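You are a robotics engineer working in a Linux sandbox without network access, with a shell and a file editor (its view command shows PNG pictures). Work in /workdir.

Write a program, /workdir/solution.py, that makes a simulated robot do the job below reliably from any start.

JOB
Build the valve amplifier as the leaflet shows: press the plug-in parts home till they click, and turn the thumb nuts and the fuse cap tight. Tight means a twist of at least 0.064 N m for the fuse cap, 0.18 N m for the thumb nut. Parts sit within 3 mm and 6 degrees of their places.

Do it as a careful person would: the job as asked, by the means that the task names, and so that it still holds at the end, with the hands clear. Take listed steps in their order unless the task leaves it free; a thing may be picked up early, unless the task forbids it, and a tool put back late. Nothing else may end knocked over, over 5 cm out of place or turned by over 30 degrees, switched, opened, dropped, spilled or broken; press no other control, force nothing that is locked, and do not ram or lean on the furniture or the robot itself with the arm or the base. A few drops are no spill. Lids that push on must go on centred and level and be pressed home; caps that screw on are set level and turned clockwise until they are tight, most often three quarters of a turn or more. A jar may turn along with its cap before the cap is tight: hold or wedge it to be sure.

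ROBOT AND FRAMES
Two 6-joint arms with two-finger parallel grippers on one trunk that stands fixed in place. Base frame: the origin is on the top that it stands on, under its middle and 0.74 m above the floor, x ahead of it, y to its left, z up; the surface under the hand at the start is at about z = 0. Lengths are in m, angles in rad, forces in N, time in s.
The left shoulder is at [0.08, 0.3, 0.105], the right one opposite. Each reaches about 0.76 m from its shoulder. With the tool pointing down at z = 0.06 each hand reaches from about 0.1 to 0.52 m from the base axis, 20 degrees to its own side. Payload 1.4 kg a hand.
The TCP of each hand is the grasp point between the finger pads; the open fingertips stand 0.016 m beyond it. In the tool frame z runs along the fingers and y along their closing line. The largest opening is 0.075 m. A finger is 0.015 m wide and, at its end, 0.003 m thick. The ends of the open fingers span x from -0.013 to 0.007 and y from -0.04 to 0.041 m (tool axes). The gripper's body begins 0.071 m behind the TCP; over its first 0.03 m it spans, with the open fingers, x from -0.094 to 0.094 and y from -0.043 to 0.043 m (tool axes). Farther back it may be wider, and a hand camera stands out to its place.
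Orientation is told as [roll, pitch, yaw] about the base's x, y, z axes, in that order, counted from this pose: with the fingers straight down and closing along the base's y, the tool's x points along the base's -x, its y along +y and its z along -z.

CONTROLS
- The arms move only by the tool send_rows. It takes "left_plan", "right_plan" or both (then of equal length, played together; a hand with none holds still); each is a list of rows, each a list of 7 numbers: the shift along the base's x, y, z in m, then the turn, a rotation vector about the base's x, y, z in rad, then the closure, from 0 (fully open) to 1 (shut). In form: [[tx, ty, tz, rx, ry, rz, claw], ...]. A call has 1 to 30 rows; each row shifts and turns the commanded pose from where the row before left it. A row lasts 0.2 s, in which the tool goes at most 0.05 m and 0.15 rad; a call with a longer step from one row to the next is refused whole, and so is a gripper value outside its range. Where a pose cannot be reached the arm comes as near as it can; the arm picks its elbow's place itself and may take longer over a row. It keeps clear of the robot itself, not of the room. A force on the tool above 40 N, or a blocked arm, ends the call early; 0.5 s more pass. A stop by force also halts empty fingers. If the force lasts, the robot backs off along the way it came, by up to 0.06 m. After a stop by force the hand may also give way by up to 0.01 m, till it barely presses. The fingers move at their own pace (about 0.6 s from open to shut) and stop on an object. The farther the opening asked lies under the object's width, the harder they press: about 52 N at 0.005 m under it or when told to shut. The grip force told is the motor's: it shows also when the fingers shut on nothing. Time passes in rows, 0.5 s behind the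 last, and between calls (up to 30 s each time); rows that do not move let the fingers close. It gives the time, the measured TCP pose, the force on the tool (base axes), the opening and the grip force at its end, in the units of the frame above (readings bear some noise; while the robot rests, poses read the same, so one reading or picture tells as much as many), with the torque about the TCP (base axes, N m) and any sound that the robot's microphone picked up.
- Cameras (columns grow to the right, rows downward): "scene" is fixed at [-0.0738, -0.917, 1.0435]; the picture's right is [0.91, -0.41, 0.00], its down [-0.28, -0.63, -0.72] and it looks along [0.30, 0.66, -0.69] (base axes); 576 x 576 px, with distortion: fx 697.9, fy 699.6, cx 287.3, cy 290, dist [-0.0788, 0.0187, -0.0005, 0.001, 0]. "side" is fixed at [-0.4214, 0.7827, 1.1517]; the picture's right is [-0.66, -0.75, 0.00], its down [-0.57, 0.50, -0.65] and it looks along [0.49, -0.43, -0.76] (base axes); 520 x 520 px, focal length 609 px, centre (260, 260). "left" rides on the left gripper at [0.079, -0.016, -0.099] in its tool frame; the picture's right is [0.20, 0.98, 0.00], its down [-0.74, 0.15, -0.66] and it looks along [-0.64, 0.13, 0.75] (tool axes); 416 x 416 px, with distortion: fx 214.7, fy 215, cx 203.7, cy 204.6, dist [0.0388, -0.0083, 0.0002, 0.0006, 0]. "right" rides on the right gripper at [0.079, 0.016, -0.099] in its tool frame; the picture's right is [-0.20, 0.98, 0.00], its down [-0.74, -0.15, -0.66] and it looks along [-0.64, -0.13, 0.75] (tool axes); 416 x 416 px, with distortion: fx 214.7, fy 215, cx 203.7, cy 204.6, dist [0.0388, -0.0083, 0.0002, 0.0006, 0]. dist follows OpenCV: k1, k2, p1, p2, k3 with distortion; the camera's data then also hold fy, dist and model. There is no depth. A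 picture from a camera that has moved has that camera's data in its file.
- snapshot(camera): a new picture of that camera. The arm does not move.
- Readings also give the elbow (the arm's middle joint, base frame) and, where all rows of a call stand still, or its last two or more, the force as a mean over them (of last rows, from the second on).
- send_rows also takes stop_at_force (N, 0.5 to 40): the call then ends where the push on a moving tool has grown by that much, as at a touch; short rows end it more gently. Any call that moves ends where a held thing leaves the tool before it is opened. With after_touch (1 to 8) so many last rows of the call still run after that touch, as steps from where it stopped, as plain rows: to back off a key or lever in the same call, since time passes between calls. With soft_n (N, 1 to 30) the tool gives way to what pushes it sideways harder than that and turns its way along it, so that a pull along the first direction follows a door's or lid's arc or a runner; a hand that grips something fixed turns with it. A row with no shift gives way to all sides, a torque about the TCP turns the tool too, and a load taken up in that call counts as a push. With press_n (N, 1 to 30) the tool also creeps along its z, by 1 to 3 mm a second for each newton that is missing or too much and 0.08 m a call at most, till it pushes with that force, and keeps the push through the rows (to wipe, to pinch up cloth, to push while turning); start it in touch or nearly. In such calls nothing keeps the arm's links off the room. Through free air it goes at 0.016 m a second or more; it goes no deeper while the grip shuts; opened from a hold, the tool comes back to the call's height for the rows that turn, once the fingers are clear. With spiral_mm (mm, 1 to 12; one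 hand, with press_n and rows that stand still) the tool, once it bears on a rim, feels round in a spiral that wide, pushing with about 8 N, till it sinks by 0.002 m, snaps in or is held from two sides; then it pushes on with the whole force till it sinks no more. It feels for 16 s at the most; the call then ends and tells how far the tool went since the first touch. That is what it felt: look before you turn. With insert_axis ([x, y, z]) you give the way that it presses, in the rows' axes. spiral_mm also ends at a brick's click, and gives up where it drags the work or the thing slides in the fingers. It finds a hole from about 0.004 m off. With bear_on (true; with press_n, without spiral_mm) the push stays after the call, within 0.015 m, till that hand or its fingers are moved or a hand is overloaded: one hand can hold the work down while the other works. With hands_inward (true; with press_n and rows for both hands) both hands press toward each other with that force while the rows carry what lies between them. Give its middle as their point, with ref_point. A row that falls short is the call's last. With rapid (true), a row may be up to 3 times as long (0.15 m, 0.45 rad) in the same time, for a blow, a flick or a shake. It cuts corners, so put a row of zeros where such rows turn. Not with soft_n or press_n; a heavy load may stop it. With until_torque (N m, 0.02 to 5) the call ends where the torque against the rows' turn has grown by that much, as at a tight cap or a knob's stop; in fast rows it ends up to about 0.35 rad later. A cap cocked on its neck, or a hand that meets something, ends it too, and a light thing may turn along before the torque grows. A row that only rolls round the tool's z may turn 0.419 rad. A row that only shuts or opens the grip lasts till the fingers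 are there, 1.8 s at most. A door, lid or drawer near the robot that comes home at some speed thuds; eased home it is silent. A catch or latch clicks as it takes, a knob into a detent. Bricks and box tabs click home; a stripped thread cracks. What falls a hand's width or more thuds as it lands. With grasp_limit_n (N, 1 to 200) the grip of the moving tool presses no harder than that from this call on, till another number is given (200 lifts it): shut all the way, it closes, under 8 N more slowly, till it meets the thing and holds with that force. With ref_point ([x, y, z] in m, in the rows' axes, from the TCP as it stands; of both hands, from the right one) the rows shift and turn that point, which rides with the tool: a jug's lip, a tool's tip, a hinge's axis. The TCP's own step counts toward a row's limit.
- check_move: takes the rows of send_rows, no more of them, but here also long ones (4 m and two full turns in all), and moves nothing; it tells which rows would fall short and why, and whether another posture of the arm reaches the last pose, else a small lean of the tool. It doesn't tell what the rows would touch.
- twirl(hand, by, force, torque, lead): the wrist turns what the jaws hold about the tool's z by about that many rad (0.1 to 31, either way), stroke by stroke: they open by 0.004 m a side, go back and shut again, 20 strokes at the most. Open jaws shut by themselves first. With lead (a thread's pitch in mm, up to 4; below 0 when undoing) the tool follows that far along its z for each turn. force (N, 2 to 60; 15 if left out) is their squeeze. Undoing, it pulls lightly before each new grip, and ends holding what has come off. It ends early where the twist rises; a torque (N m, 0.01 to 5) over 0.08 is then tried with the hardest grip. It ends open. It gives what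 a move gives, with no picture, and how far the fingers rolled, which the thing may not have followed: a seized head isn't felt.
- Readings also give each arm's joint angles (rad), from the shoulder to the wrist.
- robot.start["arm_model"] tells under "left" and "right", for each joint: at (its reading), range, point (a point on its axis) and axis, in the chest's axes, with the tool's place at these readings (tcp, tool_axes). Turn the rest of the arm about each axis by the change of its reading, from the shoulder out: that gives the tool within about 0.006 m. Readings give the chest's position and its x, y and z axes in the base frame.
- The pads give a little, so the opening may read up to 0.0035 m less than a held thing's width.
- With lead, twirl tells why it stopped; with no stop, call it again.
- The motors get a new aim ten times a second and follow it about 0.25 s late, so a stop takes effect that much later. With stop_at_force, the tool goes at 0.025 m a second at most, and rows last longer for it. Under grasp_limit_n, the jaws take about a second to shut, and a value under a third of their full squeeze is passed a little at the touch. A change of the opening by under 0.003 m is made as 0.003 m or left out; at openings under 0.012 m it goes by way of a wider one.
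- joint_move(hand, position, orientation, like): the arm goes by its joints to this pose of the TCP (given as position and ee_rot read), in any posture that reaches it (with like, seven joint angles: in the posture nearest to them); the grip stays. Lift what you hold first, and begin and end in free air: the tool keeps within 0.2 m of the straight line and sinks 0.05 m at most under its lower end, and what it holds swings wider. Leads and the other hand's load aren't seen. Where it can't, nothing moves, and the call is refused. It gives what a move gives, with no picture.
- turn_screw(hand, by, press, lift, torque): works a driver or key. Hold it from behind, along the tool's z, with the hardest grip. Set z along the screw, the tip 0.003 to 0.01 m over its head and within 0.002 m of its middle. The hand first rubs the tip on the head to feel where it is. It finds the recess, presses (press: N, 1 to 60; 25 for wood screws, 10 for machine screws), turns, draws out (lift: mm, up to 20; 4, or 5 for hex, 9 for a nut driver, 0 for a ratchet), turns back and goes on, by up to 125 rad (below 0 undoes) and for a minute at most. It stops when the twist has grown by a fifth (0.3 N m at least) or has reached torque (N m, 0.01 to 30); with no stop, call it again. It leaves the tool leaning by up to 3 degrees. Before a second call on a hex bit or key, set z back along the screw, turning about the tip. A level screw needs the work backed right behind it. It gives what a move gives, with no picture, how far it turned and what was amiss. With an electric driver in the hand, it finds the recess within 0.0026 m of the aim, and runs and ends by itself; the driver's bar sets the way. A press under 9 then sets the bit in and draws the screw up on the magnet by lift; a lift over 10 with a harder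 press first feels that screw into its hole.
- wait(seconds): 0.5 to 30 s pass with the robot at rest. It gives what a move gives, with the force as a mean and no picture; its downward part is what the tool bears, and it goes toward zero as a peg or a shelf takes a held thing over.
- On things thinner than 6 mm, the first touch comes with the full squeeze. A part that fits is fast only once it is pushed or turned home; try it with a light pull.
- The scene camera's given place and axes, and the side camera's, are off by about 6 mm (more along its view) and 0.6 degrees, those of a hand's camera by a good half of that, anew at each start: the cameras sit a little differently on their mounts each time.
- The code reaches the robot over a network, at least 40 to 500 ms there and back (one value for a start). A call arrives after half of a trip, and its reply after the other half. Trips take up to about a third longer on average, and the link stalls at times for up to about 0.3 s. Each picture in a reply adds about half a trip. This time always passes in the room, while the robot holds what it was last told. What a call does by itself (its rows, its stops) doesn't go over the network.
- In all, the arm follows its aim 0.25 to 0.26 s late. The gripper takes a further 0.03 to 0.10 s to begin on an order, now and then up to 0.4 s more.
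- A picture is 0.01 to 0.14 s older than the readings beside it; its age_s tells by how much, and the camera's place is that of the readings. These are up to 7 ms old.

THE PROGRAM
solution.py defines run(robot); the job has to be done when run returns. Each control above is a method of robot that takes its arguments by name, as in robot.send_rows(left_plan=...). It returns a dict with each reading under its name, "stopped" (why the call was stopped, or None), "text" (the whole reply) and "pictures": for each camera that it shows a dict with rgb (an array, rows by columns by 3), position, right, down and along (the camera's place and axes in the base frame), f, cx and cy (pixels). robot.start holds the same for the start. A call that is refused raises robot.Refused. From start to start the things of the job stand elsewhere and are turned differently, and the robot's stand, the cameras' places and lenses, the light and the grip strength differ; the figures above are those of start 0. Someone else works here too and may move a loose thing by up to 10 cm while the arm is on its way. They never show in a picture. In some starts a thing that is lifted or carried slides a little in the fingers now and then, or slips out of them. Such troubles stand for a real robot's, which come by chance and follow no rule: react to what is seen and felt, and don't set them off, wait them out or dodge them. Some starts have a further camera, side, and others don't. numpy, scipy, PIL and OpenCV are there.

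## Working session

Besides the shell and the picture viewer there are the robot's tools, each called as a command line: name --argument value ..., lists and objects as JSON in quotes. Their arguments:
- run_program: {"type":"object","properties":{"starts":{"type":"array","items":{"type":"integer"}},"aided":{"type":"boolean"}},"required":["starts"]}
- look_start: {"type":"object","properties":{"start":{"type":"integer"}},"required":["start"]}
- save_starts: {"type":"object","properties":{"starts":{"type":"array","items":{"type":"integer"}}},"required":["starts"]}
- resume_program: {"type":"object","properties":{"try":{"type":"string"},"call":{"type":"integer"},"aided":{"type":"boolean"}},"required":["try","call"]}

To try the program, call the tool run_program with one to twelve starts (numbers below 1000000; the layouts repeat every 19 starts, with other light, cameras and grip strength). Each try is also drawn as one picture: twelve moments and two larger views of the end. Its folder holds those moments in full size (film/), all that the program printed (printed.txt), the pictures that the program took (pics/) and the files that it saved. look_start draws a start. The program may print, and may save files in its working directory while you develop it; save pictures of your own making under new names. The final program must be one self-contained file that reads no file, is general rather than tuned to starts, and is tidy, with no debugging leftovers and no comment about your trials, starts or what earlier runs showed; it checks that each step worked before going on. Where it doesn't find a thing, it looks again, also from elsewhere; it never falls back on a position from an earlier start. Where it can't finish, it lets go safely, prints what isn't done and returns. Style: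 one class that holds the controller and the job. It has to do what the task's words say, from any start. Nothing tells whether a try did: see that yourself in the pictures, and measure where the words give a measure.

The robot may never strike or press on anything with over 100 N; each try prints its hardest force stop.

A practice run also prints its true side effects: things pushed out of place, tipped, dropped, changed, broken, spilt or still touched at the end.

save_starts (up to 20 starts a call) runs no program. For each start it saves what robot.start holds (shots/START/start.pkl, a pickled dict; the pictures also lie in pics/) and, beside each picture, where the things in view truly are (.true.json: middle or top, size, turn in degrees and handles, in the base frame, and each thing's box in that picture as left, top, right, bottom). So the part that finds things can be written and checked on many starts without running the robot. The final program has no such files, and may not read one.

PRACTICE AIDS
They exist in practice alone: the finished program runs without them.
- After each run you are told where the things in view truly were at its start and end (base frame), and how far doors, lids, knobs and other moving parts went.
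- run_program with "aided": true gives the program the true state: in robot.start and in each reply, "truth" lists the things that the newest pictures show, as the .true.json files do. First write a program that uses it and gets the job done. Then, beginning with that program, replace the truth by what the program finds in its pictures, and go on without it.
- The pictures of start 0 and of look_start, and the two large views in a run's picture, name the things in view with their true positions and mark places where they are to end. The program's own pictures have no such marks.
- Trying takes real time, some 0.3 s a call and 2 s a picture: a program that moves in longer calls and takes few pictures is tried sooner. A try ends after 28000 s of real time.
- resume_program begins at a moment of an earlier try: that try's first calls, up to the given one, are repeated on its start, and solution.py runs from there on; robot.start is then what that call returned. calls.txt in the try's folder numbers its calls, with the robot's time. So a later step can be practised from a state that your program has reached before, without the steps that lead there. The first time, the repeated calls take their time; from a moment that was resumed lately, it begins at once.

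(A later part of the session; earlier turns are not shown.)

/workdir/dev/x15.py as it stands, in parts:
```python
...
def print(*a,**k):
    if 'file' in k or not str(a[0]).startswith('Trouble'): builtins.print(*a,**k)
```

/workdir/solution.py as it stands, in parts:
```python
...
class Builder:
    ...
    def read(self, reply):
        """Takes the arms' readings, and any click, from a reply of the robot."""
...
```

View /workdir/v/b.png

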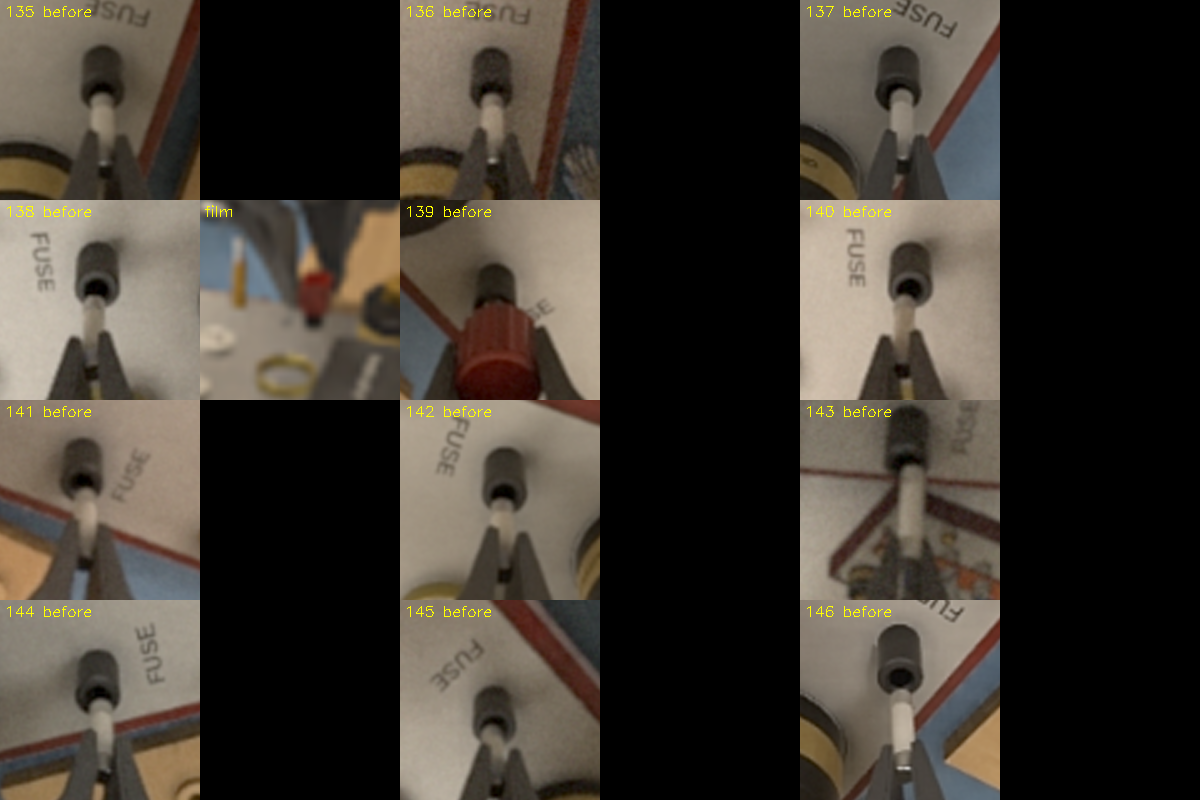

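```bash
cd /workdir && wc -l solution.py && python -c "import ast;t=ast.parse(open('solution.py').read());print([n.name for n in t.body if isinstance(n,(ast.ClassDef,))], 'run' in [n.name for n in t.body if isinstance(n,ast.FunctionDef)])" && grep -nE "open\(|pickle|np\.load|imread|imwrite|truth" solution.py | head; ls -d */ | head -30; d=$(ls -d */037* 2>/dev/null | head -3); echo "$d"; md5sum solution.py; find . -path '*037*' -name 'solution.py' | head -3 | xargs -r md5sum
```

```text
2391 solution.py
['Builder'] True
dev/
pics/
runs/
shots/
src/
start0/
v/
runs/037_start135
runs/037_start136
runs/037_start137
259e9107db12db4b422f643ed6bf4627  solution.py
259e9107db12db4b422f643ed6bf4627  ./runs/037_start144/solution.py
259e9107db12db4b422f643ed6bf4627  ./runs/037_start143/solution.py
259e9107db12db4b422f643ed6bf4627  ./runs/037_start137/solution.py
```

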